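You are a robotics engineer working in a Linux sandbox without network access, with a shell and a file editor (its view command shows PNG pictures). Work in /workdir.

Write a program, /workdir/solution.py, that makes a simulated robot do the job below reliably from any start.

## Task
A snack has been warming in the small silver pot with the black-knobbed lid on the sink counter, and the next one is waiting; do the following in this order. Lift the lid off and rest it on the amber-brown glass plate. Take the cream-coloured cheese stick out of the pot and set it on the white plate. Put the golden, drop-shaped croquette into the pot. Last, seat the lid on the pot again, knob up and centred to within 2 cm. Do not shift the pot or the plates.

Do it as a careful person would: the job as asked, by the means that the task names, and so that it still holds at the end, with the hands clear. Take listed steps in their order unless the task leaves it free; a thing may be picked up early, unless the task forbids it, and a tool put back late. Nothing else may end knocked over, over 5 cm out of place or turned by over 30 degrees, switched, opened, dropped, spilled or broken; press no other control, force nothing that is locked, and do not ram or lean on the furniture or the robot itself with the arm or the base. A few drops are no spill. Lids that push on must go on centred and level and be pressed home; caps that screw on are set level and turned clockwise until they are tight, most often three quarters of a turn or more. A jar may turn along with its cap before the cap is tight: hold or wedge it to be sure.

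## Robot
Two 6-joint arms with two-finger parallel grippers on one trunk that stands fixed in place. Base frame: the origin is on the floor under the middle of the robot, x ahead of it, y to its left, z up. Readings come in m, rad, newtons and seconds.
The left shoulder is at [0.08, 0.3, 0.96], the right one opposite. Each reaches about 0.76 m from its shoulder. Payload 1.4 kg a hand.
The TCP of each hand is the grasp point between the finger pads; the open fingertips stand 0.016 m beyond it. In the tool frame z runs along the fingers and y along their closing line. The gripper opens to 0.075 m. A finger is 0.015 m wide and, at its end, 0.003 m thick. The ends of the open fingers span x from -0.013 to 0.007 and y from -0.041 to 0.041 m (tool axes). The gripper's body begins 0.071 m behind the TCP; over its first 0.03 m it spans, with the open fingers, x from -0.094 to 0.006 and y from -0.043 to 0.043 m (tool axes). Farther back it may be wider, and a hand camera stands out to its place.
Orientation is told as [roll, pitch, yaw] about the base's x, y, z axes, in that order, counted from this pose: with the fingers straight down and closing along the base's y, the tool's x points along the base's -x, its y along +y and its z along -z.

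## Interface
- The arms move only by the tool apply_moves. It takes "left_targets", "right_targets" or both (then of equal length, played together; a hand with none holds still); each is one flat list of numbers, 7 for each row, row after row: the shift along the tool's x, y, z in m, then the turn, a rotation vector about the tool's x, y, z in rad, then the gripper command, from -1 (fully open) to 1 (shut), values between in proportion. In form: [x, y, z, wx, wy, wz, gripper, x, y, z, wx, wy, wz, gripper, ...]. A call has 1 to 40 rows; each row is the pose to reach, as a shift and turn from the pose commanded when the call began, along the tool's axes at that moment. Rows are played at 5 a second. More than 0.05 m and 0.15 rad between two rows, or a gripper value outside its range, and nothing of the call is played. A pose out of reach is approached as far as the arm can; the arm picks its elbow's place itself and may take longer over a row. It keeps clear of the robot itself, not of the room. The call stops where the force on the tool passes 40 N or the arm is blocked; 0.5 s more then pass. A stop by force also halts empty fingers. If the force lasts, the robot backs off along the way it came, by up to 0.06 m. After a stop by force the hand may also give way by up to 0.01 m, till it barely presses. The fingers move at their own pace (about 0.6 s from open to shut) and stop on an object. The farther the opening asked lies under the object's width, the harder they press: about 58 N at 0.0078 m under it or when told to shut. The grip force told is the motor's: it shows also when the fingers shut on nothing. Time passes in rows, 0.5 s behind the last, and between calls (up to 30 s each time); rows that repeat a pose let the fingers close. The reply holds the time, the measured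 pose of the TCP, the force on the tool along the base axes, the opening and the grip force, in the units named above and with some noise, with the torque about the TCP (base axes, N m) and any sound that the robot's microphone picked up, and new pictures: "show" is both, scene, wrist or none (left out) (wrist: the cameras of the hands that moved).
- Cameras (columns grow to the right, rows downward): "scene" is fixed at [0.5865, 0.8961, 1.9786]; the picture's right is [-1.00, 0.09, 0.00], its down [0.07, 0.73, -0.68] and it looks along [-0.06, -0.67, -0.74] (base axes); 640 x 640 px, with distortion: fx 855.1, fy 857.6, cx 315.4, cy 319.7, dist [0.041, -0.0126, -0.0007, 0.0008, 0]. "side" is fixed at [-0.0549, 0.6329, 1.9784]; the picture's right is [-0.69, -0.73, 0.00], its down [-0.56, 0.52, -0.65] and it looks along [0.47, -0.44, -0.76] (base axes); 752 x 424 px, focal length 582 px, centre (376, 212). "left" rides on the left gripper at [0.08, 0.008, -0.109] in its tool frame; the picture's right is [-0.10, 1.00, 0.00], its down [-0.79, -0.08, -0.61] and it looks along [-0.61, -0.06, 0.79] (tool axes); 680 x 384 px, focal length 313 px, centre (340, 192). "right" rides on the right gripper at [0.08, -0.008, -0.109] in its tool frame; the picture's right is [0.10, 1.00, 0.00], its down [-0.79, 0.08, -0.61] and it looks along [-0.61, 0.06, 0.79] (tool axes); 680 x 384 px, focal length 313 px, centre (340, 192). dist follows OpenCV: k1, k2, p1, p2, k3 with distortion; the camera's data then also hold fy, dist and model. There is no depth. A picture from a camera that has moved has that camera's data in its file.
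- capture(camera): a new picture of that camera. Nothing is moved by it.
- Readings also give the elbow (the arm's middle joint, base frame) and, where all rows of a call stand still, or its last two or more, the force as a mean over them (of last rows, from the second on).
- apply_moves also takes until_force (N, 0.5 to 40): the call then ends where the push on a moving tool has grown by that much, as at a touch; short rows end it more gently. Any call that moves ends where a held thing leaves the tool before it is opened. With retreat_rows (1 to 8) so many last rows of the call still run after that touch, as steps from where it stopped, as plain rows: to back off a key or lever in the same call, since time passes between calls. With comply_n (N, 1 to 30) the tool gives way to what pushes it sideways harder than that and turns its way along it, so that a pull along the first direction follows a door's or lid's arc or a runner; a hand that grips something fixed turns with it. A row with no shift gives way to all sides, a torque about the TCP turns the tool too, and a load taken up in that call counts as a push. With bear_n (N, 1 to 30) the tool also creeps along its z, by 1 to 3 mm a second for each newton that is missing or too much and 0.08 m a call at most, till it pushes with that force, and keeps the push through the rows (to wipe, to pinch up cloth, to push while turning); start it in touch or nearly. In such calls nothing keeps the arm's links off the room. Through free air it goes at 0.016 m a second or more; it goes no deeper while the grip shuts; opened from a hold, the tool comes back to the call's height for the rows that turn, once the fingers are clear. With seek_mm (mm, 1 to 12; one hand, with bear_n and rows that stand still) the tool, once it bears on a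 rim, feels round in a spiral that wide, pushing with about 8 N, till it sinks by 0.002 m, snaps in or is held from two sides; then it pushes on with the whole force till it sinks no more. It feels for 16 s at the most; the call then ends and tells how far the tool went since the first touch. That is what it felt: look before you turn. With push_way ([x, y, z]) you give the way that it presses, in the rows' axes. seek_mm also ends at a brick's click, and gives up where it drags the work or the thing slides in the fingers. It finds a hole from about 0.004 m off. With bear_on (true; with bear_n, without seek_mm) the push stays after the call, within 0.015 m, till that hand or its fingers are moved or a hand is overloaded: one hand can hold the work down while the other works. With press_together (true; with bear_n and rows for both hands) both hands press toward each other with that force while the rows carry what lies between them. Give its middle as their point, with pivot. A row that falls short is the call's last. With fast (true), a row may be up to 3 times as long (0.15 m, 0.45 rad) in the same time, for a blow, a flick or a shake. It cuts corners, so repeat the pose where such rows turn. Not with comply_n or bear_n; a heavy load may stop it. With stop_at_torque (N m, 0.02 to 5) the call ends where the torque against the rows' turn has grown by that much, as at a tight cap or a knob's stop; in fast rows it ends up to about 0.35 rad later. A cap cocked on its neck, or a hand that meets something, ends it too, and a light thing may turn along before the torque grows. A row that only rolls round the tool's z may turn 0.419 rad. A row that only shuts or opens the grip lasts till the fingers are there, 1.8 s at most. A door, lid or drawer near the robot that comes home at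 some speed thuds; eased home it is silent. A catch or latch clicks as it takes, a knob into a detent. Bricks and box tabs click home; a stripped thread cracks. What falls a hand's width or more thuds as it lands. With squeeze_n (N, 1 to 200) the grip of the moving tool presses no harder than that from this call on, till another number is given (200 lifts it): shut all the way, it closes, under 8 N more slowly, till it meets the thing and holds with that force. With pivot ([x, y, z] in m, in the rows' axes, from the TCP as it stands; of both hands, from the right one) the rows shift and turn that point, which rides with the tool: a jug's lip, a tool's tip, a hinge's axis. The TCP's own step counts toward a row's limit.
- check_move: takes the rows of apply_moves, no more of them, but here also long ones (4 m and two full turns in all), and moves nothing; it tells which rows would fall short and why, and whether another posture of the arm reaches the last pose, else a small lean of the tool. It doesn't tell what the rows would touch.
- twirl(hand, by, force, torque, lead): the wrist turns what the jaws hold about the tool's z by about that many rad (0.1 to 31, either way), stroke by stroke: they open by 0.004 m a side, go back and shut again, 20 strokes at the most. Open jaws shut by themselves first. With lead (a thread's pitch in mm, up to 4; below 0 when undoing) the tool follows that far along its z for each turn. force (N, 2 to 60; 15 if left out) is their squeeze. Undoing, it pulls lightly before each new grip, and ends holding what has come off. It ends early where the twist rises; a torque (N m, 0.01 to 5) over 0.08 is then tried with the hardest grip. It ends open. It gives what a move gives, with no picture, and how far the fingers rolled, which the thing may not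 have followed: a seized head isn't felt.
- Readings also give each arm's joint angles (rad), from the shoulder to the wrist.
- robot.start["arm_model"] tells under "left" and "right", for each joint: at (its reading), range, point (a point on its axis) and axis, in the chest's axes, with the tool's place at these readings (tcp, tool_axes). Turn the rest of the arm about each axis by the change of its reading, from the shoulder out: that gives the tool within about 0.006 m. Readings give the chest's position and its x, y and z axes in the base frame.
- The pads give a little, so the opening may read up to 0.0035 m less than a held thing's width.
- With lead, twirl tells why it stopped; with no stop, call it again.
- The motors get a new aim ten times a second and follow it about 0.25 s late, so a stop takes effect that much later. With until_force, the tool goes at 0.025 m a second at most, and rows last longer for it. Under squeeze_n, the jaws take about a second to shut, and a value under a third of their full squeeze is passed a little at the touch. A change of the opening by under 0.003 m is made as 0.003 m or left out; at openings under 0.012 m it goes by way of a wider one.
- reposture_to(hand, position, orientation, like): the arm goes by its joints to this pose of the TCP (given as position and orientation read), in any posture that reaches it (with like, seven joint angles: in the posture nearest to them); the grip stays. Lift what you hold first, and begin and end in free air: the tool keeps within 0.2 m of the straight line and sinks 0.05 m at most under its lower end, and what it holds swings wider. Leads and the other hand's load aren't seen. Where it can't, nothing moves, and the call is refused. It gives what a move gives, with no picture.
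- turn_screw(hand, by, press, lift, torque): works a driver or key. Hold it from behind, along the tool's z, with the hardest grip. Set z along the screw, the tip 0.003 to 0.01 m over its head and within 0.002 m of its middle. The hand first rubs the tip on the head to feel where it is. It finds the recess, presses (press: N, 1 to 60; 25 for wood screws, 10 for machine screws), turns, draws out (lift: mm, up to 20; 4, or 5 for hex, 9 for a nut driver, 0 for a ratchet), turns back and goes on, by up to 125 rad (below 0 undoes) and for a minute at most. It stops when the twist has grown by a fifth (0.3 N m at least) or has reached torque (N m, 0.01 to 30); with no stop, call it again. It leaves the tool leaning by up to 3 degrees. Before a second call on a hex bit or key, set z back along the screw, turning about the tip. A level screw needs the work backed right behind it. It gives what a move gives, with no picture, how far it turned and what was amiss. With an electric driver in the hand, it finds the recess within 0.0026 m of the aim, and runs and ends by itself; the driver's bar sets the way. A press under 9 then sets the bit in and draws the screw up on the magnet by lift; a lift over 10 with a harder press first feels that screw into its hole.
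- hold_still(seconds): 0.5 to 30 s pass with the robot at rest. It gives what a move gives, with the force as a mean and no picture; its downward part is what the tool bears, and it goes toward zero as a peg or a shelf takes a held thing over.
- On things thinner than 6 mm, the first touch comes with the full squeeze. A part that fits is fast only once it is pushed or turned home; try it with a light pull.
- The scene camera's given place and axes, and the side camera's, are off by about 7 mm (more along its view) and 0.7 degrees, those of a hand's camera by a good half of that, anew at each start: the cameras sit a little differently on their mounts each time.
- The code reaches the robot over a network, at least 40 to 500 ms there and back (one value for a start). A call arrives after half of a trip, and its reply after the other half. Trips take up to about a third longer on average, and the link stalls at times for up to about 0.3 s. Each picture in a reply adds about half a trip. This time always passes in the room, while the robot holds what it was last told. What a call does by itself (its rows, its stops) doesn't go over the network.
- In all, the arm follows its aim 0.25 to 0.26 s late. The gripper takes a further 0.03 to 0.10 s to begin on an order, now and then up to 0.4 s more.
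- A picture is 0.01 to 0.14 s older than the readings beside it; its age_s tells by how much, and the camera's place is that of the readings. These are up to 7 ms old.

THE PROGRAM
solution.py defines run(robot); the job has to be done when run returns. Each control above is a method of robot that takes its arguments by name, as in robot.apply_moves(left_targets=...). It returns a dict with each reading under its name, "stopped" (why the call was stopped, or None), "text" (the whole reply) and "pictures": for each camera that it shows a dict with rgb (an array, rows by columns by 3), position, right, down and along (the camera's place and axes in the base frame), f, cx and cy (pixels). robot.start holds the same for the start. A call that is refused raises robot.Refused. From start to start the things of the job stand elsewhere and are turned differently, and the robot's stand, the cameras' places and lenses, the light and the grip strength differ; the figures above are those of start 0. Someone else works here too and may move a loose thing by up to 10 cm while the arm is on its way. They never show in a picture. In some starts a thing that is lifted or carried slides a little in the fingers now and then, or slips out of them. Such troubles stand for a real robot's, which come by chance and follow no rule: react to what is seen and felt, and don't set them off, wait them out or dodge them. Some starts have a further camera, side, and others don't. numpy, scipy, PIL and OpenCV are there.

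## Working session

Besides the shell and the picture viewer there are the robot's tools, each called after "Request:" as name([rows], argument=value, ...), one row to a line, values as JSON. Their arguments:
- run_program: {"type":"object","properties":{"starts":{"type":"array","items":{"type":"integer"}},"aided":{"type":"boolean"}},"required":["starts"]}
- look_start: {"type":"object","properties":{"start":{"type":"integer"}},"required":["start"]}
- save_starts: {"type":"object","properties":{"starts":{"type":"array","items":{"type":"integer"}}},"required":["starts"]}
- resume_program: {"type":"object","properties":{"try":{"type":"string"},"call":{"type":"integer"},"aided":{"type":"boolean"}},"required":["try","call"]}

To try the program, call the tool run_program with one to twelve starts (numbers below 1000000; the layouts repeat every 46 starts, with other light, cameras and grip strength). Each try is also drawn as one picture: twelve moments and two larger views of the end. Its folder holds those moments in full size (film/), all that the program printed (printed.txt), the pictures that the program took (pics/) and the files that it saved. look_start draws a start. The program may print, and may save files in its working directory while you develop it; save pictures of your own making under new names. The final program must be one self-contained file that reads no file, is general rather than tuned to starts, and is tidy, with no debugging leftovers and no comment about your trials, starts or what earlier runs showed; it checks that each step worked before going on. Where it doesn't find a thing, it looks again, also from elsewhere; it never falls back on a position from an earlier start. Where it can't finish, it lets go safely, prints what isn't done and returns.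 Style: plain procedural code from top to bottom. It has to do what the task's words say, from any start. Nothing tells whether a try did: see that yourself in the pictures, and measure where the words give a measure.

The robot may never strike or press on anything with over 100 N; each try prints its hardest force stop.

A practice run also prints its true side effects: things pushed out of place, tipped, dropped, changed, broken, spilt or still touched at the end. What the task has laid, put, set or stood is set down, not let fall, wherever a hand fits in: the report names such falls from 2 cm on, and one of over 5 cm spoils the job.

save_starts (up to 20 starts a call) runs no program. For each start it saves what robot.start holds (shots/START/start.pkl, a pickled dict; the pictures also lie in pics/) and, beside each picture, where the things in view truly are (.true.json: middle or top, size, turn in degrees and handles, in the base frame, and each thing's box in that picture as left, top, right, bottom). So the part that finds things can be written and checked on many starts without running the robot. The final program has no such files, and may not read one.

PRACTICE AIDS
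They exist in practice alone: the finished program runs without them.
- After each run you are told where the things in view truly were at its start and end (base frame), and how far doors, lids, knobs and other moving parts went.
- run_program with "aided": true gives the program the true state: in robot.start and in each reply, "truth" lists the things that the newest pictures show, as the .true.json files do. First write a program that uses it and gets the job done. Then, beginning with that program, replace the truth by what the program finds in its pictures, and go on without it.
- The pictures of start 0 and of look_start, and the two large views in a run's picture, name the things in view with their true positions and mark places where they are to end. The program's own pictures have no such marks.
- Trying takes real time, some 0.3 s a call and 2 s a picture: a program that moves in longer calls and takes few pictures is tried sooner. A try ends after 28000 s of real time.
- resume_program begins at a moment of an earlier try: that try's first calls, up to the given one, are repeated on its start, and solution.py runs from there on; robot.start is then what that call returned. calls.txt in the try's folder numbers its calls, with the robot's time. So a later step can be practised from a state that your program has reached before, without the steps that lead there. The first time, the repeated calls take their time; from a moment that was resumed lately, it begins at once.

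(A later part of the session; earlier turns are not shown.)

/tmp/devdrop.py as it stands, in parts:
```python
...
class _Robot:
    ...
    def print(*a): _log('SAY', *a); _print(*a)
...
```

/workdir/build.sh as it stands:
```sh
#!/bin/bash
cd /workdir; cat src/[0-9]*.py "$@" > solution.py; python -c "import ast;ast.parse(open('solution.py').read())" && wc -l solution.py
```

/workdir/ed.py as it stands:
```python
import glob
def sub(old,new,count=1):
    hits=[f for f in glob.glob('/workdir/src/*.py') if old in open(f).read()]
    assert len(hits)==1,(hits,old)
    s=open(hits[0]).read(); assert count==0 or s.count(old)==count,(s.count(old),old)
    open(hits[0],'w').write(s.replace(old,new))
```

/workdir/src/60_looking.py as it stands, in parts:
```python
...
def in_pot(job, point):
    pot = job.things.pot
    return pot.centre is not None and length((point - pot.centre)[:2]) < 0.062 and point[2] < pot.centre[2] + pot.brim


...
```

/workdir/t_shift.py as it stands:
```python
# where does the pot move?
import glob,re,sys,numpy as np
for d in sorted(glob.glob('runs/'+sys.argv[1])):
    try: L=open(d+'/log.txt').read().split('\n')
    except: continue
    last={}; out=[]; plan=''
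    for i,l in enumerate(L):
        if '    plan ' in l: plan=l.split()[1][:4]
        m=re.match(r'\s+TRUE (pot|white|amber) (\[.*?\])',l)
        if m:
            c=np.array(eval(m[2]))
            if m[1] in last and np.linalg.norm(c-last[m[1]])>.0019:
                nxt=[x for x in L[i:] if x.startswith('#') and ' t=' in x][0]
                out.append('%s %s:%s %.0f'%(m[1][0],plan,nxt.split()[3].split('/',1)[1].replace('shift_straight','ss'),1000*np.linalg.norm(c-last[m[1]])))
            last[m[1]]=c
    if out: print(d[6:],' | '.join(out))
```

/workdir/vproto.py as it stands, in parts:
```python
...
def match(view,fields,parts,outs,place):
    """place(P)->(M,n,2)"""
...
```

```bash
cd /workdir && n=$(grep -n "plan croquette" runs/033_start196/log.txt | head -1 | cut -d: -f1); sed -n "$n,\$p" runs/033_start196/log.txt | grep -v -E "fingers|take_picture|twist|gold| pot 0\." | cut -c1-170 | sed 's/lead.*gap/gap/' | head -42
```

```text
    plan croquette -> pot right cost 1.7 pitch 44 grip 0.001 handles 4 4.7s
#64 t=142 l take_turn/park/travel 11 at [0.2627 0.3004 1.101 ] pitch 32 miss [3.1 0.3 1.1] gap 0.0749 0.1
#65 t=145 r move_thing/inspect/travel 10 at [ 0.3994 -0.1325  1.1359] pitch 29 miss [-0.8 -1.1  1.4] gap 0.0749 0.0
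#67 t=148 r move_thing/inspect/travel 7 at [ 0.49   -0.086   1.0498] pitch 29 miss [-1.1 -2.4  1.9] gap 0.0749 0.1
#72 t=154 r approach/inspect/travel 6 at [0.4089 0.0103 1.0418] pitch 28 miss [ 2.1  0.4 -4.5] gap 0.0749 0.0
    find54 pic29 right croquette 0.82/- [0.4815 0.0957 0.9416] axis [0. 0. 1.] r0.05 err [-9.4 10.7  3.6] 0.2s
    plan croquette -> pot right cost 1.6 pitch 36 grip 0.001 handles 4 1.0s
      TRUE croquette [0.492, 0.027, 0.936] tilt 119 yaw 176.0 
#74 t=159 r pick/approach/travel 5 at [0.4574 0.0697 0.9932] pitch 37 miss [ 0.7 -2.4  9.9] gap 0.0578 0.0
    find55 pic30 right croquette 0.00/- [0.4782 0.0921 0.9366] axis [0. 0. 1.] r0.03 err [-13.7  65.1  10.6] 0.3s
#76 t=162 r approach/inspect/travel 5 at [0.4094 0.0365 1.0389] pitch 28 miss [ 1.7 -0.1 -7.6] gap 0.0749 0.0
    find57 pic31 right croquette 0.35/- [0.4926 0.0331 0.9355] axis [ 0. -0.  1.] r0.05 err [0.6 6.1 9.5] 0.4s
    find58 pic31 right croquette 0.35/- [0.49   0.0321 0.9382] axis [-0.  0.  1.] r0.14 err [-2.   5.1 12.2] 1.1s
SAY Setback: the croquette is not where it was expected.
#78 t=166 r recover/let_go/set_opening 5 at [0.4094 0.0364 1.039 ] pitch 28 miss [ 1.7 -0.2 -7.5] gap 0.0749 0.0
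#79 t=169 r let_go/withdraw/shift_straight 10 at [0.3915 0.019  1.1116] pitch 34 miss [ 0.2 -0.4  2.6] gap 0.0749 0.0
#80 t=173 r lookouts/park/travel 15 at [ 0.2617 -0.2995  1.1017] pitch 32 miss [2.1 0.5 1.9] gap 0.0749 0.0
    find59 pic32 scene croquette 0.49/- [0.4906 0.0198 0.938 ] axis [-0.  0.  1.] r0.80 err [-1.4 -7.2 12. ] 1.7s
    find60 pic33 side croquette 0.59/- [0.4877 0.0016 0.9378] axis [ 0. -0.  1.] r0.80 err [ -4.3 -25.4  11.8] 0.9s
    plan croquette -> pot left cost 1.9 pitch 52 grip 0.001 handles 4 1.0s
#83 t=181 l move_thing/inspect/travel 12 at [0.3981 0.0609 1.1244] pitch 32 miss [0.1 2.4 1.9] gap 0.0749 0.0
#85 t=184 l move_thing/inspect/travel 6 at [0.4781 0.0087 1.0503] pitch 38 miss [-2.8 -0.6  6.7] gap 0.0749 0.0
#90 t=190 l approach/inspect/travel 8 at [0.4018 0.009  1.054 ] pitch 26 miss [0.3 0.5 2.4] gap 0.0749 0.0
    find70 pic39 left croquette 0.43/- [0.5024 0.0299 0.9393] axis [0. 0. 1.] r0.05 err [10.5  2.9 13.3] 0.4s
    find71 pic39 left croquette 0.43/- [0.5033 0.0299 0.9387] axis [ 0. -0.  1.] r0.14 err [11.3  2.9 12.7] 1.1s
    plan croquette -> pot left cost 1.8 pitch 52 grip 0.001 handles 4 2.4s
#92 t=198 l pick/approach/travel 10 at [0.4637 0.0522 0.9682] pitch 51 miss [-0.3 -1.3 -4.2] gap 0.0598 0.0
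    find72 pic40 left croquette 0.30/- [0.5    0.03   0.9411] axis [0. 0. 1.] r0.03 err [ 8.   3.  15.1] 0.3s
#94 t=202 l approach/inspect/travel 11 at [0.4155 0.0332 1.0541] pitch 26 miss [-0.4  1.6  2.2] gap 0.0748 0.0
    find74 pic41 left croquette 0.39/- [0.5042 0.0291 0.9379] axis [0. 0. 1.] r0.05 err [12.2  2.1 11.9] 0.4s
    find75 pic41 left croquette 0.39/- [0.5041 0.0291 0.9379] axis [0. 0. 1.] r0.14 err [12.1  2.2 11.9] 1.0s
    plan croquette -> pot left cost 1.8 pitch 52 grip 0.001 handles 4 2.5s
#96 t=210 l pick/approach/travel 11 at [0.4649 0.0511 0.969 ] pitch 51 miss [-0.8 -1.5 -3.4] gap 0.0598 0.0
    find76 pic42 left croquette 0.29/- [0.505  0.0249 0.9393] axis [-0.  0.  1.] r0.03 err [13.  -2.1 13.3] 0.3s
#98 t=214 l move_thing/pick/shift_straight 8 at [0.4948 0.0333 0.9436] pitch 51 miss [-4.6  1.2 -0. ] gap 0.0598 0.0
#99 t=215 l move_thing/pick/settle 3 at [0.4992 0.0311 0.9424] pitch 51 miss [-0.4 -0.8  0.4] gap 0.0598 0.1
      TRUE croquette [0.493, 0.027, 0.936] tilt 119 yaw 176.0 
#100 t=219 l move_thing/pick/set_opening 10 at [0.5011 0.0302 0.9439] pitch 52 miss [ 1.5 -1.7  2. ] gap 0.0426 4.6
      TRUE croquette [0.49, 0.028, 0.948] tilt 118 yaw 177.0 
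#101 t=221 l pick/lift_clear/shift_straight 5 at [0.4983 0.031  0.9566] pitch 51 miss [ -2.5   0.5 -13. ] gap 0.0425 4.0
      TRUE croquette [0.6, -0.066, 1.032] tilt 125 yaw 173.0 
#102 t=226 l deliver/place/travel 17 at [ 0.6058 -0.0608  1.0417] pitch 62 miss [-1.6  2.2 -0.2] gap 0.0425 4.0
```

```bash
cd /workdir && cat > e1.py <<'EOF'
from ed import sub
sub("""def still_there(job, arm, thing):
""","""def mark_handled(thing):
    \"\"\"From now on the thing may also lean or lie.\"\"\"
    thing.handled, thing.slack = True, np.maximum(thing.slack, [0.15, 0.15, 0])


def still_there(job, arm, thing):
""")
sub("""            return grasp
    raise RuntimeError(f"the {thing.name} does not stay""","""            return grasp
        if thing.snack and not in_pot(job, thing.centre):
            mark_handled(thing)
    raise RuntimeError(f"the {thing.name} does not stay""")
sub("""    thing.handled, thing.taken_by, thing.slack = True, arm, np.maximum(thing.slack, [0.15, 0.15, 0])
""","""    mark_handled(thing)
    thing.taken_by = arm
""")
sub("    if not thing.handled or thing.lost or lowest_point","    if not thing.taken_by or thing.lost or lowest_point")
sub("    hidden = thing.handled and under_lid","    hidden = thing.taken_by and under_lid")
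sub("    thing.unchecked = thing.handled\n","    thing.unchecked = thing.taken_by is not None\n")
EOF
python e1.py; grep -n "handled" src/[0-9]*.py | cut -c1-190; sed -n '/SAY Setback: test/,$p' runs/033_start205/log.txt | grep -E "plan|SAY|TRUE (croq|pot)|set_opening" | cut -c1-170 | sed 's/lead.*gap/gap/' | head -42
```

```text
src/10_geometry.py:6:handled and checks the result afterwards. A step that has not worked is tried again from what is seen then.
src/20_shapes.py:41:    Height is that of its origin until it is handled; slack is how far a fit may turn it about its axes. Grips are the
src/20_shapes.py:48:                  centre=None, axes=np.eye(3), lost=True, handled=False, unchecked=False, missed_at=[], taken_by=None)
src/60_looking.py:103:    for ways in [thing.upright] + thing.fallen * thing.handled:
src/60_looking.py:104:        height = COUNTER + 0.005 - (thing.skin @ ways[0][2]).min() if thing.handled else thing.height
src/60_looking.py:106:    if things.lid.handled and length(near[:2] - things.pot.centre[:2]) < radius + 0.05:
src/60_looking.py:120:    if thing is things.lid and not thing.handled:
src/60_looking.py:123:    if thing is things.pot or thing is things.lid and not thing.handled:
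src/60_looking.py:150:                near, radius = (thing.centre, 0.3) if thing.handled else ((0.45, 0.0), 0.8)
src/60_looking.py:191:        view, found = sight(job, arm, thing, [thing.axes] if thing.handled else thing.upright)
src/60_looking.py:194:        if thing.handled:
src/70_task.py:20:def mark_handled(thing):
src/70_task.py:22:    thing.handled, thing.slack = True, np.maximum(thing.slack, [0.15, 0.15, 0])
src/70_task.py:48:            mark_handled(thing)
src/70_task.py:73:    mark_handled(thing)
SAY Setback: test drop.
#84 t=159 r recover/let_go/set_opening 5 at [0.5117 0.021  1.0464] pitch 42 miss [-0.7  2.3 -6. ] gap 0.0747 0.0
    plan croquette -> pot NONE ((7, 14),) 23.4s
    plan croquette -> counter left cost 2.0 pitch 12 grip 0.001 handles 176 0.2s
    plan croquette -> counter left cost 1.9 pitch 16 grip 0.001 handles 176 0.2s
#107 t=220 l move_thing/pick/set_opening 10 at [0.4922 0.161  0.9476] pitch 16 miss [-0.5 -0.1 -0.4] gap 0.0421 6.3
      TRUE croquette [0.496, 0.151, 0.963] tilt 119 yaw -125.0 
      TRUE croquette [0.489, 0.022, 0.968] tilt 87 yaw -126.0 
      TRUE croquette [0.488, 0.023, 0.956] tilt 86 yaw -126.0 
      TRUE croquette [0.489, 0.022, 0.949] tilt 90 yaw -127.0 
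      TRUE croquette [0.488, 0.021, 0.947] tilt 90 yaw -127.0 
      TRUE croquette [0.5, 0.017, 0.936] tilt 119 yaw -123.0 
#115 t=232 l place/let_go/set_opening 5 at [0.4812 0.0328 0.9459] pitch 50 miss [ 0.3 -0.1  0.6] gap 0.052 0.1
      TRUE croquette [0.501, 0.018, 0.936] tilt 119 yaw -123.0 
SAY The croquette has to be taken once more to get to its place.
    plan croquette -> pot right cost 6.6 pitch 24 grip 0.001 handles 176 21.9s
    plan croquette -> pot right cost 7.7 pitch 20 grip 0.001 handles 176 0.3s
      TRUE croquette [0.502, 0.019, 0.936] tilt 119 yaw -123.0 
#133 t=288 r move_thing/pick/set_opening 10 at [0.4992 0.0207 0.9497] pitch 20 miss [-0.2  0.4  0.8] gap 0.0426 3.6
      TRUE croquette [0.501, 0.017, 0.963] tilt 119 yaw -123.0 
      TRUE croquette [0.566, -0.075, 1.042] tilt 162 yaw 161.0 
      TRUE croquette [0.569, -0.074, 1.036] tilt 162 yaw 161.0 
      TRUE croquette [0.567, -0.076, 0.952] tilt 152 yaw 158.0 
      TRUE croquette [0.567, -0.076, 0.949] tilt 146 yaw 156.0 
      TRUE croquette [0.567, -0.075, 0.94] tilt 119 yaw 142.0 
#141 t=307 r place/let_go/set_opening 5 at [ 0.5709 -0.0767  0.9624] pitch 33 miss [-0.1  1.4 -1.3] gap 0.0524 0.1
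    plan lid -> pot right cost 1.7 pitch 40 grip 0.036 handles 176 0.1s
    plan lid -> pot right cost 1.8 pitch 40 grip 0.036 handles 176 0.1s
#161 t=339 r move_thing/pick/set_opening 10 at [ 0.4959 -0.3252  0.9751] pitch 40 miss [1.2 0.1 0.6] gap 0.0324 32.5
      TRUE croquette [0.568, -0.075, 0.94] tilt 119 yaw 142.0 
      TRUE croquette [0.568, -0.076, 0.94] tilt 119 yaw 143.0 
      TRUE pot [0.558, -0.082, 0.958] tilt 0 yaw -2.0 
#174 t=366 r place/let_go/set_opening 5 at [ 0.5539 -0.0858  1.0365] pitch 42 miss [-1.1  1.3  1.7] gap 0.075 0.0
SAY Done.
```

```bash
cd /workdir && ./build.sh src/dev.py && ls src
```

```text
1478 solution.py
10_geometry.py
20_shapes.py
30_vision.py
40_arms.py
50_planning.py
60_looking.py
70_task.py
dev.py
```

Request:
run_program(starts=[196,201,209,210,211,212,213,214,215,216,218,219], aided=true)

```text
start 196: the program ran to its end; ended at 269 s after 127 calls; force stops 0; side effects: none; picture: runs/034_start196/film.png
truly, at the start (base frame, m): small pot lid middle [0.578, -0.067, 1.022], turned -88.0 degrees; side plate middle [0.562, -0.368, 0.932], turned -76.0 degrees; curd cheese stick middle [0.577, -0.044, 0.961], turned -88.0 degrees; side plate middle [0.612, 0.304, 0.934], turned -10.0 degrees; chicken croquette middle [0.491, 0.085, 0.948], turned -171.0 degrees; small pot middle [0.578, -0.064, 0.958], turned 2.0 degrees; steel beaker middle [0.625, -0.237, 0.604], turned -88.0 degrees
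truly, at the end (base frame, m): small pot lid middle [0.578, -0.064, 1.013], turned -86.0 degrees; side plate middle [0.562, -0.368, 0.932], turned -76.0 degrees; curd cheese stick middle [0.607, 0.303, 0.964], turned -90.0 degrees; side plate middle [0.612, 0.304, 0.934], turned -10.0 degrees; chicken croquette middle [0.612, -0.049, 0.952], turned -161.0 degrees; small pot middle [0.58, -0.063, 0.958], turned 2.0 degrees
Done.

start 201: the program ran to its end; ended at 284 s after 138 calls; force stops 0; side effects: none; picture: runs/034_start201/film.png
truly, at the start (base frame, m): small pot lid middle [0.575, -0.12, 1.022], turned -96.0 degrees; side plate middle [0.524, -0.364, 0.932], turned 86.0 degrees; curd cheese stick middle [0.577, -0.097, 0.961], turned -96.0 degrees; side plate middle [0.703, 0.125, 0.934], turned 129.0 degrees; chicken croquette middle [0.518, 0.014, 0.948], turned -98.0 degrees; small pot middle [0.575, -0.117, 0.958], turned -6.0 degrees; steel beaker middle [0.598, -0.295, 0.604], turned -96.0 degrees; enamel pot middle [0.597, -0.3, 0.56], turned -91.0 degrees
truly, at the end (base frame, m): small pot lid middle [0.574, -0.12, 1.013], turned -89.0 degrees; side plate middle [0.524, -0.364, 0.932], turned 86.0 degrees; curd cheese stick middle [0.684, 0.124, 0.964], turned -106.0 degrees; side plate middle [0.703, 0.125, 0.934], turned 129.0 degrees; chicken croquette middle [0.587, -0.115, 0.952], turned -72.0 degrees; small pot middle [0.575, -0.12, 0.958], turned -5.0 degrees
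Done.

start 209: the program ran to its end; ended at 263 s after 136 calls; force stops 0; side effects: none; picture: runs/034_start209/film.png
truly, at the start (base frame, m): small pot lid middle [0.453, -0.026, 1.022], turned -94.0 degrees; side plate middle [0.386, -0.26, 0.932], turned 85.0 degrees; curd cheese stick middle [0.455, -0.002, 0.961], turned -94.0 degrees; side plate middle [0.648, 0.277, 0.934], turned -22.0 degrees; chicken croquette middle [0.377, 0.14, 0.948], turned -79.0 degrees; small pot middle [0.453, -0.023, 0.958], turned -4.0 degrees; drinking glass middle [0.64, -0.36, 0.97], turned -94.0 degrees
truly, at the end (base frame, m): small pot lid middle [0.454, -0.021, 1.013], turned -89.0 degrees; side plate middle [0.386, -0.26, 0.932], turned 85.0 degrees; curd cheese stick middle [0.619, 0.278, 0.964], turned -92.0 degrees; side plate middle [0.648, 0.277, 0.934], turned -22.0 degrees; chicken croquette middle [0.466, -0.028, 0.952], turned -93.0 degrees; small pot middle [0.455, -0.02, 0.958], turned -5.0 degrees; drinking glass middle [0.64, -0.36, 0.97], turned -94.0 degrees; drinking glass middle [0.648, -0.244, 0.97], turned -94.0 degrees; glass tray middle [0.664, -0.303, 0.93], turned -94.0 degrees
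The lid has to be taken once more to get to its place.
Done.

start 210: the program ran to its end; ended at 214 s after 122 calls; force stops 0; side effects: none; picture: runs/034_start210/film.png
truly, at the start (base frame, m): small pot lid middle [0.57, 0.01, 1.022], turned -86.0 degrees; side plate middle [0.559, -0.304, 0.932], turned -150.0 degrees; curd cheese stick middle [0.568, 0.034, 0.961], turned -86.0 degrees; side plate middle [0.705, 0.246, 0.934], turned -51.0 degrees; chicken croquette middle [0.463, 0.162, 0.948], turned -85.0 degrees; small pot middle [0.57, 0.013, 0.958], turned 4.0 degrees
truly, at the end (base frame, m): small pot lid middle [0.569, 0.012, 1.013], turned -81.0 degrees; side plate middle [0.559, -0.304, 0.932], turned -150.0 degrees; curd cheese stick middle [0.677, 0.245, 0.964], turned -95.0 degrees; side plate middle [0.705, 0.246, 0.934], turned -51.0 degrees; chicken croquette middle [0.593, 0.028, 0.952], turned -100.0 degrees; small pot middle [0.571, 0.013, 0.958], turned 5.0 degrees
Done.

start 211: the program ran to its end; ended at 309 s after 145 calls; force stops 0; side effects: none; picture: runs/034_start211/film.png
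truly, at the start (base frame, m): small pot lid middle [0.617, -0.087, 1.022], turned -96.0 degrees; side plate middle [0.562, -0.319, 0.932], turned 91.0 degrees; curd cheese stick middle [0.619, -0.064, 0.961], turned -96.0 degrees; side plate middle [0.73, 0.276, 0.934], turned 38.0 degrees; chicken croquette middle [0.559, 0.138, 0.948], turned -174.0 degrees; small pot middle [0.617, -0.084, 0.958], turned -6.0 degrees; steel beaker middle [0.637, -0.262, 0.604], turned -96.0 degrees
truly, at the end (base frame, m): small pot lid middle [0.614, -0.084, 1.013], turned -97.0 degrees; side plate middle [0.562, -0.319, 0.932], turned 91.0 degrees; curd cheese stick middle [0.72, 0.275, 0.964], turned -93.0 degrees; side plate middle [0.73, 0.276, 0.934], turned 38.0 degrees; chicken croquette middle [0.629, -0.08, 0.952], turned 164.0 degrees; small pot middle [0.617, -0.084, 0.958], turned -7.0 degrees
Setback: stopped in row 7 (right hand): the held thing left the tool; the commanded pose is now the measured one.
Done.

start 212: the program ran to its end; ended at 271 s after 144 calls; force stops 0; side effects: none; picture: runs/034_start212/film.png
truly, at the start (base frame, m): small pot lid middle [0.555, 0.015, 1.022], turned -88.0 degrees; side plate middle [0.544, -0.296, 0.932], turned 3.0 degrees; side plate middle [0.615, 0.356, 0.934], turned -122.0 degrees; chicken croquette middle [0.466, 0.266, 0.948], turned 153.0 degrees; small pot middle [0.554, 0.019, 0.958], turned 2.0 degrees; steel beaker middle [0.601, -0.155, 0.604], turned -88.0 degrees
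truly, at the end (base frame, m): small pot lid middle [0.556, 0.019, 1.013], turned -78.0 degrees; side plate middle [0.544, -0.296, 0.932], turned 3.0 degrees; curd cheese stick middle [0.609, 0.355, 0.964], turned -84.0 degrees; side plate middle [0.615, 0.356, 0.934], turned -122.0 degrees; chicken croquette middle [0.585, 0.008, 0.952], turned 122.0 degrees; small pot middle [0.557, 0.019, 0.958], turned 2.0 degrees
The lid has to be taken once more to get to its place.
Done.

start 213: the program ran to its end; ended at 273 s after 141 calls; force stops 0; side effects: none; picture: runs/034_start213/film.png
truly, at the start (base frame, m): small pot lid middle [0.571, -0.02, 1.022], turned -86.0 degrees; side plate middle [0.555, -0.247, 0.932], turned -94.0 degrees; curd cheese stick middle [0.57, 0.004, 0.961], turned -86.0 degrees; side plate middle [0.681, 0.326, 0.934], turned -115.0 degrees; chicken croquette middle [0.475, 0.27, 0.948], turned 18.0 degrees; small pot middle [0.571, -0.017, 0.958], turned 4.0 degrees; steel beaker middle [0.622, -0.189, 0.604], turned -86.0 degrees
truly, at the end (base frame, m): small pot lid middle [0.57, -0.018, 1.013], turned -76.0 degrees; side plate middle [0.555, -0.247, 0.932], turned -94.0 degrees; curd cheese stick middle [0.674, 0.323, 0.964], turned -89.0 degrees; side plate middle [0.681, 0.326, 0.934], turned -115.0 degrees; chicken croquette middle [0.601, -0.034, 0.952], turned -9.0 degrees; small pot middle [0.572, -0.016, 0.958], turned 4.0 degrees
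The lid has to be taken once more to get to its place.
Done.

start 214: the program ran to its end; ended at 206 s after 122 calls; force stops 0; side effects: none; picture: runs/034_start214/film.png
truly, at the start (base frame, m): small pot lid middle [0.535, 0.275, 1.022], turned -51.0 degrees; side plate middle [0.648, 0.088, 0.932], turned 126.0 degrees; curd cheese stick middle [0.52, 0.293, 0.961], turned -51.0 degrees; side plate middle [0.505, 0.591, 0.934], turned -87.0 degrees; chicken croquette middle [0.397, 0.338, 0.948], turned 111.0 degrees; small pot middle [0.533, 0.277, 0.958], turned 39.0 degrees; flat lid middle [0.59, 0.381, 0.652], turned -51.0 degrees; big pot middle [0.59, 0.381, 0.588], turned 29.0 degrees
truly, at the end (base frame, m): small pot lid middle [0.534, 0.277, 1.013], turned -30.0 degrees; side plate middle [0.648, 0.087, 0.932], turned 128.0 degrees; curd cheese stick middle [0.503, 0.592, 0.964], turned -56.0 degrees; side plate middle [0.505, 0.591, 0.934], turned -87.0 degrees; chicken croquette middle [0.536, 0.275, 0.952], turned 102.0 degrees; small pot middle [0.536, 0.277, 0.958], turned 39.0 degrees
Done.

start 215: the program ran to its end; ended at 299 s after 148 calls; force stops 0; side effects: none; picture: runs/034_start215/film.png
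truly, at the start (base frame, m): small pot lid middle [0.692, -0.106, 1.022], turned -88.0 degrees; side plate middle [0.662, -0.285, 0.932], turned 178.0 degrees; curd cheese stick middle [0.691, -0.082, 0.961], turned -88.0 degrees; side plate middle [0.819, 0.213, 0.934], turned -37.0 degrees; chicken croquette middle [0.605, 0.009, 0.948], turned -35.0 degrees; small pot middle [0.691, -0.103, 0.958], turned 2.0 degrees
truly, at the end (base frame, m): small pot lid middle [0.688, -0.11, 1.013], turned -86.0 degrees; side plate middle [0.662, -0.285, 0.932], turned 178.0 degrees; curd cheese stick middle [0.777, 0.21, 0.951], turned -171.0 degrees; side plate middle [0.816, 0.214, 0.934], turned -37.0 degrees; chicken croquette middle [0.723, -0.097, 0.952], turned -38.0 degrees; small pot middle [0.691, -0.11, 0.958], turned 3.0 degrees
The cheese stick has to be taken once more to get to its place.
Done.

start 216: the program ran to its end; ended at 263 s after 145 calls; force stops 0; side effects: none; picture: runs/034_start216/film.png
truly, at the start (base frame, m): small pot lid middle [0.55, -0.017, 1.022], turned -86.0 degrees; side plate middle [0.548, -0.255, 0.932], turned 82.0 degrees; curd cheese stick middle [0.549, 0.006, 0.961], turned -86.0 degrees; side plate middle [0.671, 0.197, 0.934], turned 20.0 degrees; chicken croquette middle [0.462, 0.106, 0.948], turned 162.0 degrees; small pot middle [0.55, -0.014, 0.958], turned 4.0 degrees; steel beaker middle [0.602, -0.186, 0.604], turned -86.0 degrees
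truly, at the end (base frame, m): small pot lid middle [0.549, -0.017, 1.013], turned -72.0 degrees; side plate middle [0.548, -0.255, 0.932], turned 82.0 degrees; curd cheese stick middle [0.669, 0.2, 0.964], turned -100.0 degrees; side plate middle [0.671, 0.197, 0.934], turned 20.0 degrees; chicken croquette middle [0.577, -0.032, 0.952], turned 156.0 degrees; small pot middle [0.55, -0.016, 0.958], turned 5.0 degrees
The lid has to be taken once more to get to its place.
Done.

start 218: the program ran to its end; ended at 211 s after 123 calls; force stops 0; side effects: none; picture: runs/034_start218/film.png
truly, at the start (base frame, m): small pot lid middle [0.589, -0.033, 1.022], turned -90.0 degrees; side plate middle [0.547, -0.292, 0.932], turned -99.0 degrees; curd cheese stick middle [0.589, -0.01, 0.961], turned -90.0 degrees; side plate middle [0.644, 0.28, 0.934], turned 177.0 degrees; chicken croquette middle [0.505, 0.099, 0.948], turned 97.0 degrees; small pot middle [0.589, -0.03, 0.958], turned 0.0 degrees; steel beaker middle [0.628, -0.205, 0.604], turned -90.0 degrees
truly, at the end (base frame, m): small pot lid middle [0.587, -0.031, 1.013], turned -78.0 degrees; side plate middle [0.547, -0.292, 0.932], turned -99.0 degrees; curd cheese stick middle [0.639, 0.279, 0.964], turned -92.0 degrees; side plate middle [0.644, 0.28, 0.934], turned 177.0 degrees; chicken croquette middle [0.616, -0.014, 0.952], turned 83.0 degrees; small pot middle [0.589, -0.03, 0.958], turned 0.0 degrees
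Done.

start 219: the program ran to its end; ended at 260 s after 121 calls; force stops 0; side effects: none; picture: runs/034_start219/film.png
truly, at the start (base frame, m): small pot lid middle [0.594, -0.021, 1.022], turned -91.0 degrees; side plate middle [0.56, -0.231, 0.932], turned -21.0 degrees; curd cheese stick middle [0.594, 0.003, 0.961], turned -91.0 degrees; side plate middle [0.691, 0.317, 0.934], turned -115.0 degrees; chicken croquette middle [0.516, 0.305, 0.948], turned 63.0 degrees; small pot middle [0.594, -0.018, 0.958], turned -1.0 degrees
truly, at the end (base frame, m): small pot lid middle [0.593, -0.02, 1.013], turned -85.0 degrees; side plate middle [0.56, -0.231, 0.932], turned -21.0 degrees; curd cheese stick middle [0.688, 0.317, 0.964], turned -89.0 degrees; side plate middle [0.691, 0.317, 0.934], turned -115.0 degrees; chicken croquette middle [0.623, -0.035, 0.952], turned 32.0 degrees; small pot middle [0.594, -0.019, 0.958], turned -1.0 degrees
Done.
```

```bash
cd /workdir; R=$(ls runs | tail -1 | cut -c1-3); python summ.py "$R*"; python t_shift.py "$R*"
```

```text
034_start196  lid  2 t0|stick  5 t 0|croq 35 t  0 z0.952|shift  2  0  0 set 0 again 0 ['END cpu 41 t 269.2'] ['croquette 52mm @approach/inspect/travel']
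034_start201  lid  1 t0|stick 19 t 0|croq 13 t  0 z0.952|shift  3  0  0 set 0 again 0 ['END cpu 40 t 284.1'] ['croquette 52mm @approach/inspect/travel']
034_start209  lid  1 t0|stick 29 t 0|croq 14 t  0 z0.952|shift  4  0  0 set 0 again 1 ['END cpu 41 t 263.2'] 
034_start210  lid  2 t0|stick 28 t 0|croq 27 t  0 z0.952|shift  1  0  0 set 0 again 0 ['END cpu 35 t 213.5'] 
034_start211  lid  3 t0|stick 10 t 0|croq 13 t  0 z0.952|shift  0  0  0 set 1 again 0 ['END cpu 48 t 309.0'] 
034_start212  lid  1 t0|stick  6 t 0|croq 30 t  0 z0.952|shift  3  0  0 set 0 again 1 ['END cpu 35 t 271.2'] 
034_start213  lid  3 t0|stick  8 t 0|croq 34 t  0 z0.952|shift  1  0  0 set 0 again 1 ['END cpu 38 t 273.0'] 
034_start214  lid  2 t0|stick  2 t 0|croq  2 t  0 z0.952|shift  3  1  0 set 0 again 0 ['END cpu 33 t 205.6'] 
034_start215  lid  3 t0|stick 39 t94|croq 35 t  0 z0.952|shift  7  0  3 set 0 again 1 ['END cpu 79 t 299.2'] 
034_start216  lid  1 t0|stick  4 t 0|croq 31 t  0 z0.952|shift  2  0  0 set 0 again 1 ['END cpu 35 t 263.0'] 
034_start218  lid  2 t0|stick  5 t 0|croq 31 t  0 z0.952|shift  0  0  0 set 0 again 0 ['END cpu 34 t 210.6'] 
034_start219  lid  1 t0|stick  3 t 0|croq 33 t  0 z0.952|shift  1  0  0 set 0 again 0 ['END cpu 37 t 259.4'] 
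34_start196 p lid:place/rub_home 2
34_start209 p lid:place/rub_home 4
34_start210 p lid:place/rub_home 2
34_start212 p lid:place/rub_home 2
34_start213 p lid:place/rub_home 3
34_start214 p lid:place/rub_home 3
34_start215 w chee:withdraw/ss 3 | p croq:let_go/set_opening 3 | p croq:withdraw/ss 2 | p lid:place/rub_home 2
34_start216 p lid:lower/settle 2
```

```bash
cd /workdir && for s in 209 212 213 216; do echo == $s; n=$(grep -n "SAY The lid" runs/034_start$s/log.txt | head -1 | cut -d: -f1); sed -n "$((n-24)),${n}p" runs/034_start$s/log.txt | grep -v -E "fingers|take_picture|twist|gold" | cut -c1-170 | sed 's/lead.*gap/gap/' | tail -17; done
```

```text
== 209
#107 t=204 r deliver/place/travel 2 at [ 0.4495 -0.0249  1.055 ] pitch 31 miss [ 0.9 -1.3 -9.3] gap 0.0329 35.8
      TRUE lid [0.456, -0.025, 1.019] tilt 1 yaw -85.0 [[0.456, -0.025, 1.036]]
#108 t=206 r place/lower/shift_straight 4 at [ 0.4496 -0.0243  1.0433] pitch 32 miss [ 0.9 -0.7  1. ] gap 0.0329 35.8
      TRUE lid [0.456, -0.025, 1.018] tilt 1 yaw -85.0 [[0.456, -0.025, 1.036]]
#109 t=207 r place/lower/settle 3 at [ 0.449  -0.0243  1.0427] pitch 33 miss [ 0.3 -0.8  8.4] gap 0.0329 35.9
#110 t=209 r place/lower/settle 3 at [ 0.4497 -0.0243  1.0419] pitch 34 miss [ 1.  -0.8  7.6] gap 0.0329 35.7
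      TRUE lid [0.457, -0.022, 1.018] tilt 1 yaw -85.0 [[0.456, -0.021, 1.035]]
      TRUE croquette [0.464, -0.027, 0.952] tilt 0 yaw -94.0 
      TRUE pot [0.454, -0.019, 0.958] tilt 0 yaw -7.0 
#111 t=214 r deliver/place/rub_home 26 at [ 0.4505 -0.0227  1.042 ] pitch 34 miss [1.8 0.8 7.7] gap 0.0329 36.1
      TRUE lid [0.456, -0.021, 1.017] tilt 3 yaw -85.0 [[0.456, -0.021, 1.034]]
#112 t=217 r place/let_go/set_opening 5 at [ 0.4506 -0.0225  1.0424] pitch 34 miss [1.9 1.  8.2] gap 0.0751 0.0
#113 t=220 r let_go/withdraw/shift_straight 12 at [ 0.4274 -0.0393  1.1127] pitch 35 miss [0.5 0.1 2.2] gap 0.0751 0.1
#114 t=222 r check_outcome/inspect/travel 4 at [ 0.3767 -0.0677  1.1203] pitch 29 miss [ 2.6  0.3 -3.9] gap 0.0751 0.1
    find80 pic44 right lid 0.73/- [ 0.4535 -0.0207  1.0022] axis [-0.04  0.02  1.  ] r0.05 err [-3.2  0.7  2.7] 0.3s
    find81 pic44 right pot 0.31/- [ 0.4519 -0.0166  0.9203] axis [-0.   -0.01  1.  ] r0.04 err [-2.2  2.2 -0.2] 0.4s
SAY The lid has to be taken once more to get to its place.
== 212
      TRUE lid [0.555, 0.014, 1.019] tilt 1 yaw -75.0 [[0.555, 0.014, 1.036]]
#115 t=213 r place/lower/shift_straight 4 at [0.5467 0.0098 1.0442] pitch 45 miss [ 0.4 -1.1  3. ] gap 0.0331 36.7
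      TRUE lid [0.557, 0.015, 1.018] tilt 1 yaw -75.0 [[0.557, 0.016, 1.035]]
      TRUE pot [0.555, 0.019, 0.958] tilt 0 yaw 2.0 
#116 t=214 r place/lower/settle 3 at [0.5486 0.0111 1.0423] pitch 47 miss [2.3 0.1 9.2] gap 0.0331 37.0
      TRUE lid [0.557, 0.015, 1.018] tilt 2 yaw -75.0 [[0.557, 0.016, 1.035]]
#117 t=216 r place/lower/settle 3 at [0.5484 0.0111 1.0417] pitch 47 miss [2.  0.1 8.6] gap 0.0331 36.8
      TRUE lid [0.557, 0.019, 1.016] tilt 2 yaw -75.0 [[0.557, 0.019, 1.034]]
      TRUE croquette [0.584, 0.008, 0.952] tilt 0 yaw 122.0 
      TRUE pot [0.557, 0.02, 0.958] tilt 0 yaw 1.0 
#118 t=222 r deliver/place/rub_home 26 at [0.5499 0.0127 1.0412] pitch 47 miss [3.6 1.7 8. ] gap 0.0331 37.3
#119 t=224 r place/let_go/set_opening 5 at [0.546  0.0114 1.0368] pitch 46 miss [-0.2  0.5  3.6] gap 0.0749 0.0
#120 t=227 r let_go/withdraw/shift_straight 11 at [0.5295 0.0005 1.113 ] pitch 49 miss [0.2 0.1 4.4] gap 0.0749 0.0
#121 t=228 r check_outcome/inspect/travel 4 at [ 0.4633 -0.0339  1.104 ] pitch 37 miss [ 2.3  1.1 -4.7] gap 0.0749 0.0
    find78 pic44 right lid 0.65/- [0.5546 0.0151 1.0025] axis [-0.01  0.03  1.  ] r0.05 err [-2.7 -3.3  4. ] 0.3s
    find79 pic44 right pot 0.30/- [0.5546 0.0181 0.9194] axis [-0.01 -0.02  1.  ] r0.04 err [-2.7 -2.5 -1.1] 0.4s
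SAY The lid has to be taken once more to get to its place.
== 213
      TRUE lid [0.572, -0.021, 1.018] tilt 1 yaw -74.0 [[0.572, -0.021, 1.036]]
#112 t=213 r place/lower/shift_straight 4 at [ 0.5656 -0.0244  1.0413] pitch 45 miss [ 1.1 -1.9  0.1] gap 0.0327 33.4
#113 t=215 r place/lower/settle 3 at [ 0.5656 -0.0236  1.04  ] pitch 46 miss [ 1.  -1.1  6.7] gap 0.0327 33.9
      TRUE lid [0.574, -0.021, 1.018] tilt 1 yaw -74.0 [[0.573, -0.02, 1.036]]
#114 t=216 r place/lower/settle 3 at [ 0.5662 -0.0225  1.0399] pitch 47 miss [ 1.6 -0.   6.6] gap 0.0327 33.5
#115 t=218 r place/lower/settle 3 at [ 0.5662 -0.0225  1.0395] pitch 47 miss [ 1.6 -0.   6.2] gap 0.0327 33.6
      TRUE lid [0.573, -0.018, 1.017] tilt 2 yaw -73.0 [[0.573, -0.018, 1.035]]
      TRUE croquette [0.602, -0.033, 0.952] tilt 0 yaw -10.0 
      TRUE pot [0.573, -0.015, 0.958] tilt 0 yaw 3.0 
#116 t=224 r deliver/place/rub_home 26 at [ 0.5666 -0.0216  1.0389] pitch 47 miss [2.  0.9 5.6] gap 0.0327 33.5
      TRUE lid [0.573, -0.018, 1.016] tilt 2 yaw -73.0 [[0.573, -0.017, 1.034]]
#117 t=226 r place/let_go/set_opening 5 at [ 0.5667 -0.0216  1.038 ] pitch 47 miss [2.1 0.9 4.7] gap 0.0744 0.0
#118 t=229 r let_go/withdraw/shift_straight 11 at [ 0.5357 -0.0391  1.091 ] pitch 46 miss [ 2.7  1.2 -9.3] gap 0.0744 0.1
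#119 t=231 r check_outcome/inspect/travel 4 at [ 0.4791 -0.0615  1.1029] pitch 38 miss [ 4.2  2.  -3.5] gap 0.0744 0.0
    find79 pic45 right lid 0.73/- [ 0.5735 -0.0187  1.0004] axis [-0.01  0.04  1.  ] r0.05 err [ 0.4 -0.   1.9] 0.3s
    find80 pic45 right pot 0.29/- [ 0.5734 -0.0155  0.9189] axis [-0.03 -0.01  1.  ] r0.04 err [-0.7 -1.1 -1.6] 0.4s
SAY The lid has to be taken once more to get to its place.
== 216
      TRUE croquette [0.578, -0.031, 0.952] tilt 0 yaw 155.0 
      TRUE pot [0.551, -0.014, 0.958] tilt 0 yaw 4.0 
#114 t=203 r place/lower/settle 3 at [ 0.5517 -0.0266  1.0396] pitch 46 miss [ 0.2 -0.9  5. ] gap 0.0323 37.4
#115 t=205 r place/lower/settle 3 at [ 0.5519 -0.0263  1.0393] pitch 46 miss [ 0.4 -0.6  4.7] gap 0.0323 37.2
      TRUE lid [0.552, -0.02, 1.018] tilt 2 yaw -73.0 [[0.551, -0.019, 1.035]]
#116 t=206 r place/lower/settle 3 at [ 0.5519 -0.026   1.0393] pitch 46 miss [ 0.4 -0.3  4.6] gap 0.0323 36.7
      TRUE lid [0.55, -0.017, 1.017] tilt 3 yaw -73.0 [[0.551, -0.017, 1.034]]
      TRUE croquette [0.579, -0.031, 0.952] tilt 0 yaw 155.0 
      TRUE pot [0.552, -0.014, 0.958] tilt 0 yaw 4.0 
#117 t=212 r deliver/place/rub_home 26 at [ 0.5525 -0.0259  1.0386] pitch 46 miss [ 1.  -0.2  4. ] gap 0.0323 37.2
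      TRUE lid [0.55, -0.018, 1.017] tilt 3 yaw -73.0 [[0.55, -0.017, 1.034]]
#118 t=214 r place/let_go/set_opening 5 at [ 0.5518 -0.0254  1.0376] pitch 46 miss [0.3 0.3 3. ] gap 0.0749 0.1
#119 t=217 r let_go/withdraw/shift_straight 11 at [ 0.5211 -0.042   1.0926] pitch 45 miss [ 2.3  1.8 -7.9] gap 0.0749 0.0
#120 t=219 r check_outcome/inspect/travel 4 at [ 0.4633 -0.0683  1.1014] pitch 38 miss [ 4.1  0.8 -3.2] gap 0.0749 0.1
    find78 pic44 right lid 0.64/- [ 0.5562 -0.0243  0.9989] axis [0.02 0.04 1.  ] r0.05 err [ 6.6 -5.5 -0.6] 0.3s
    find79 pic44 right pot 0.34/- [ 0.5579 -0.0203  0.9188] axis [-0.03 -0.03  1.  ] r0.04 err [ 4.9 -7.3 -1.7] 0.5s
SAY The lid has to be taken once more to get to its place.
```

```bash
cd /workdir && cat > t_seat.py <<'EOF'
import re,glob,numpy as np,sys
np.set_printoptions(precision=1,suppress=True,linewidth=200)
for pat in sys.argv[1:]:
  rows=[]
  for f in sorted(glob.glob(f'runs/{pat}/log.txt')):
    L=open(f).read().split('\n'); T={}; E={}; off=None
    for i,l in enumerate(L):
        m=re.match(r'\s+TRUE (\w+) (\[.*?\]) tilt (\d+)',l)
        if m: T[m[1]]=np.array(eval(m[2]))
        m=re.match(r'\s+find\d+ pic\d+ (left|right) (lid|pot) (\S+)/-.* r(\S+) err \[(.*?)\]',l)
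        if m: E[m[2]+m[4]]=np.array(m[5].split(),float); E[m[2]+m[4]+'s']=float(m[3]); side=m[1]
        if 'lower/shift_straight' in l and 'lid' in T and np.linalg.norm((T['lid']-T['pot'])[:2])<.03:
            miss=np.array(re.search(r'miss \[(.*?)\]',l)[1].split(),float)
            d=T['pot'][:2]-[.06,.3 if side=='left' else -.3]; d/=np.linalg.norm(d); R=np.array([d,[-d[1],d[0]]])
            off=np.r_[R@(1000*(T['lid']-T['pot'])-miss)[:2],R@(E['lid0.01']-E['pot0.05'])[:2],R@(E['pot0.02']-E['pot0.05'])[:2],E['pot0.02s']*10,E['lid0.01s']*10,(E['lid0.01']-E['pot0.02'])[2]]
        if off is not None and 'withdraw' in l:
            rows.append(np.r_[off,1000*(T['lid'][2]-1.013),side=='left']); break
  rows=np.array(rows); print(pat,len(rows),'mean',rows.mean(0),'sd',rows.std(0)[:6],'unseated',(rows[:,-2]>1.5).sum())
  if pat==sys.argv[-1]: print(rows)
EOF
python t_seat.py '02[04]*' '028*' '030*' '031*' '033*' '034*'
```

```text
Traceback (most recent call last):
  File "/workdir/t_seat.py", line 14, in <module>
    d=T['pot'][:2]-[.06,.3 if side=='left' else -.3]; d/=np.linalg.norm(d); R=np.array([d,[-d[1],d[0]]])
                              ^^^^
NameError: name 'side' is not defined. Did you mean: 'slice'?
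```

```bash
cd /workdir && python t_seat.py '028*' '030*' '031*' '033*' '034*'
```

```text
028* 10 mean [-2.3  0.1 -4.6 -6.3 -7.3 -6.1  1.4  6.3  2.6  0.   0. ] sd [ 2.2  1.7 11.2  7.2 10.3  7. ] unseated 0
030* 12 mean [-1.9 -0.6 -2.6 -2.7 -3.  -2.8  0.8  6.4  2.1  0.5  0. ] sd [1.3 1.7 5.2 4.1 5.5 3.6] unseated 2
031* 12 mean [-1.8 -0.9 -3.2 -3.7 -3.9 -4.   1.   6.5  1.7  0.   0.1] sd [1.  1.9 9.1 5.7 9.4 6.1] unseated 0
033* 8 mean [-1.1 -0.6 -5.4 -3.9 -5.8 -4.5  0.9  6.4  1.2  0.4  0. ] sd [0.8 1.3 7.9 4.9 8.3 5. ] unseated 1
034* 12 mean [-1.7 -1.4 -4.1 -3.5 -4.9 -3.7  1.4  6.5  1.7  1.2  0.1] sd [1.3 2.  7.4 6.3 7.  6.2] unseated 4
[[ -2.3   2.   -9.7  -6.  -11.   -3.8   0.4   6.7   2.1   0.    0. ]
 [ -1.5  -0.2 -12.  -12.5 -13.5 -11.6   1.9   7.2  -0.8   0.    0. ]
 [  1.   -2.3  -1.8  -6.   -2.4  -5.9   0.2   5.5   2.3   4.    0. ]
 [ -2.1  -1.7  -5.3   6.1  -6.3   2.8   0.    6.8   4.2   0.    0. ]
 [ -1.5   1.6   4.4   1.3   2.9   3.5   0.4   6.7  -1.    0.    0. ]
 [ -1.6  -3.6   1.5  -6.5  -0.2  -6.7   0.5   6.5   5.2   3.    0. ]
 [ -1.1  -1.8 -14.2  -1.5 -14.3  -1.8   1.    6.6   0.5   3.    0. ]
 [ -1.5   0.9  -7.6   8.6  -7.    8.7   1.2   5.6   3.6   0.    1. ]
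 [ -1.2  -2.1   1.5  -4.7   1.1  -7.    7.    6.4  -2.1   0.    0. ]
 [ -1.6  -4.3   8.2  -9.8   6.6 -11.5   1.4   6.7  -1.6   4.    0. ]
 [ -5.   -1.7   1.3   0.1   0.4  -0.2   1.1   7.3   7.9   0.    0. ]
 [ -1.8  -3.6 -15.3 -10.7 -15.1 -10.7   1.7   6.2   0.    0.    0. ]]
```

```bash
cd /workdir && n=$(grep -n "SAY The cheese" runs/034_start215/log.txt | head -1 | cut -d: -f1); sed -n "$((n-22)),\$p" runs/034_start215/log.txt | grep -v -E "fingers|take_picture|twist|gold| pot 0\.| white 0\.|inspect/travel|stick 0.[012]" | cut -c1-170 | sed 's/lead.*gap/gap/' | head -48; ls runs/034_start215/film
```

```text
      TRUE stick [0.646, 0.057, 0.965] tilt 3 yaw -59.0 
#49 t=86 r place/lower/shift_straight 4 at [0.6453 0.0546 0.9899] pitch 65 miss [ 0.2 -1.9 -2. ] gap 0.0275 3.7
      TRUE stick [0.648, 0.059, 0.965] tilt 3 yaw -59.0 
#50 t=88 r place/lower/settle 3 at [0.6466 0.0564 0.99  ] pitch 66 miss [ 1.7 -0.2  6.1] gap 0.0275 3.0
      TRUE stick [0.65, 0.06, 0.965] tilt 4 yaw -59.0 
#51 t=89 r place/lower/settle 3 at [0.6485 0.0577 0.9891] pitch 67 miss [3.6 1.1 5.2] gap 0.0275 3.5
      TRUE stick [0.648, 0.059, 0.965] tilt 3 yaw -59.0 
#52 t=90 r place/lower/settle 3 at [0.6466 0.0571 0.9891] pitch 68 miss [1.8 0.5 5.2] gap 0.0275 3.4
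      TRUE stick [0.646, 0.058, 0.965] tilt 3 yaw -59.0 
#53 t=91 r place/lower/settle 3 at [0.6451 0.0562 0.9891] pitch 68 miss [ 0.2 -0.4  5.2] gap 0.0275 3.4
      TRUE stick [0.687, 0.084, 0.939] tilt 90 yaw -61.0 
#54 t=93 r place/let_go/set_opening 5 at [0.6426 0.0543 0.9851] pitch 66 miss [-2.3 -2.3  1.2] gap 0.0748 0.0
#55 t=96 r let_go/withdraw/shift_straight 11 at [0.6013 0.0271 1.0281] pitch 66 miss [ 2.4 -0.1 -6.6] gap 0.0748 0.0
    find34 pic17 right stick 0.41/- [0.626  0.0487 0.9559] axis [-0.31 -0.15  0.94] yaw 29 r0.05 err [-61.  -35.3  16.9] 0.6s
    find35 pic17 right stick 0.41/- [0.646  0.0602 0.9499] axis [-0.41 -0.21  0.89] yaw 33 r0.14 err [-41.  -23.8  10.9] 3.5s
    find36 pic17 right stick 0.77/- [0.6902 0.0848 0.94  ] axis [0.87 0.5  0.01] yaw 38 r0.14 err [3.2 0.8 1. ] 2.6s
SAY The cheese stick has to be taken once more to get to its place.
    plan cheese stick -> white plate NONE ((7, 14),) 0.3s
    plan cheese stick -> white plate left cost 14.2 pitch 52 grip -0.018 handles 4 0.6s
#58 t=113 r take_turn/park/travel 15 at [ 0.2621 -0.2998  1.1008] pitch 32 miss [2.2 0.2 0.8] gap 0.0748 0.1
    find49 pic23 left stick 0.80/- [0.6914 0.0856 0.939 ] axis [0.86 0.51 0.02] yaw -32 r0.05 err [ 4.4  1.6 -0. ] 0.4s
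    plan cheese stick -> white plate left cost 16.4 pitch 52 grip -0.018 handles 4 0.3s
#68 t=126 l pick/approach/travel 11 at [0.6317 0.0738 0.9761] pitch 52 miss [0.3 1.6 3.8] gap 0.057 0.0
    find50 pic24 left stick 0.81/- [0.69   0.0857 0.9392] axis [0.87 0.49 0.01] yaw -32 r0.03 err [3.  1.7 0.2] 0.3s
#70 t=128 l move_thing/pick/shift_straight 7 at [0.6683 0.0746 0.9503] pitch 53 miss [-0.7 -1.6  6.3] gap 0.057 0.1
#71 t=129 l move_thing/pick/settle 3 at [0.6696 0.0752 0.9458] pitch 53 miss [ 0.6 -1.   3.8] gap 0.057 0.1
#72 t=130 l move_thing/pick/settle 3 at [0.6691 0.0754 0.9458] pitch 53 miss [ 0.1 -0.8  3.8] gap 0.057 0.2
      TRUE stick [0.695, 0.076, 0.941] tilt 90 yaw -74.0 
#73 t=135 l move_thing/pick/set_opening 10 at [0.6717 0.0748 0.9463] pitch 53 miss [ 2.7 -1.4  4.3] gap 0.0284 2.2
      TRUE stick [0.692, 0.077, 0.966] tilt 90 yaw -75.0 
#74 t=137 l pick/lift_clear/shift_straight 6 at [0.6691 0.0755 0.9704] pitch 55 miss [-2.7  0.7 -1.9] gap 0.0284 2.4
      TRUE stick [0.785, 0.212, 0.989] tilt 85 yaw -69.0 
#75 t=141 l deliver/place/travel 15 at [0.7622 0.2087 0.9897] pitch 67 miss [-3.4 -1.4 -2.7] gap 0.0284 2.7
    find52 pic26 left other 0.39/- [0.782  0.2163 0.9832] axis [ 0.79  0.56 -0.25] r0.01 0.3s
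      TRUE stick [0.772, 0.207, 0.979] tilt 110 yaw 176.0 
#78 t=150 l deliver/place/travel 37 at [0.7603 0.2338 0.991 ] pitch 59 miss [-3.5 -0.8 -3.8] gap 0.0284 2.3
      TRUE stick [0.772, 0.207, 0.963] tilt 110 yaw 176.0 
#79 t=151 l place/lower/shift_straight 4 at [0.7603 0.2334 0.9748] pitch 58 miss [-3.5 -1.2 -1. ] gap 0.0284 2.9
      TRUE stick [0.774, 0.207, 0.958] tilt 109 yaw 177.0 
#80 t=152 l place/lower/settle 3 at [0.7629 0.2339 0.9704] pitch 59 miss [-0.8 -0.6  2.6] gap 0.0284 2.7
      TRUE stick [0.776, 0.207, 0.958] tilt 109 yaw 177.0 
#81 t=153 l place/lower/settle 3 at [0.7643 0.2341 0.9697] pitch 59 miss [ 0.6 -0.4  1.9] gap 0.0284 3.2
      TRUE stick [0.775, 0.208, 0.957] tilt 104 yaw -175.0 
#82 t=156 l place/let_go/set_opening 5 at [0.7642 0.2338 0.9692] pitch 59 miss [ 0.5 -0.7  1.4] gap 0.0385 0.4
      TRUE stick [0.777, 0.21, 0.951] tilt 94 yaw -171.0 
      TRUE white [0.816, 0.214, 0.934] tilt 0 yaw -37.0 
#83 t=158 l let_go/withdraw/shift_straight 11 at [0.7238 0.2493 1.0178] pitch 59 miss [ 3.2 -2.  -6.3] gap 0.0383 0.2
    find55 pic27 left stick 0.82/- [0.7735 0.2092 0.9557] axis [ 0.68 -0.68 -0.26] yaw -39 r0.05 err [-3.5 -0.8  4.7] 0.3s
00_0s.png
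01_20s.png
02_37s.png
03_55s.png
04_72s.png
05_90s.png
06_126s.png
07_150s.png
08_198s.png
09_230s.png
10_265s.png
11_299s.png
```

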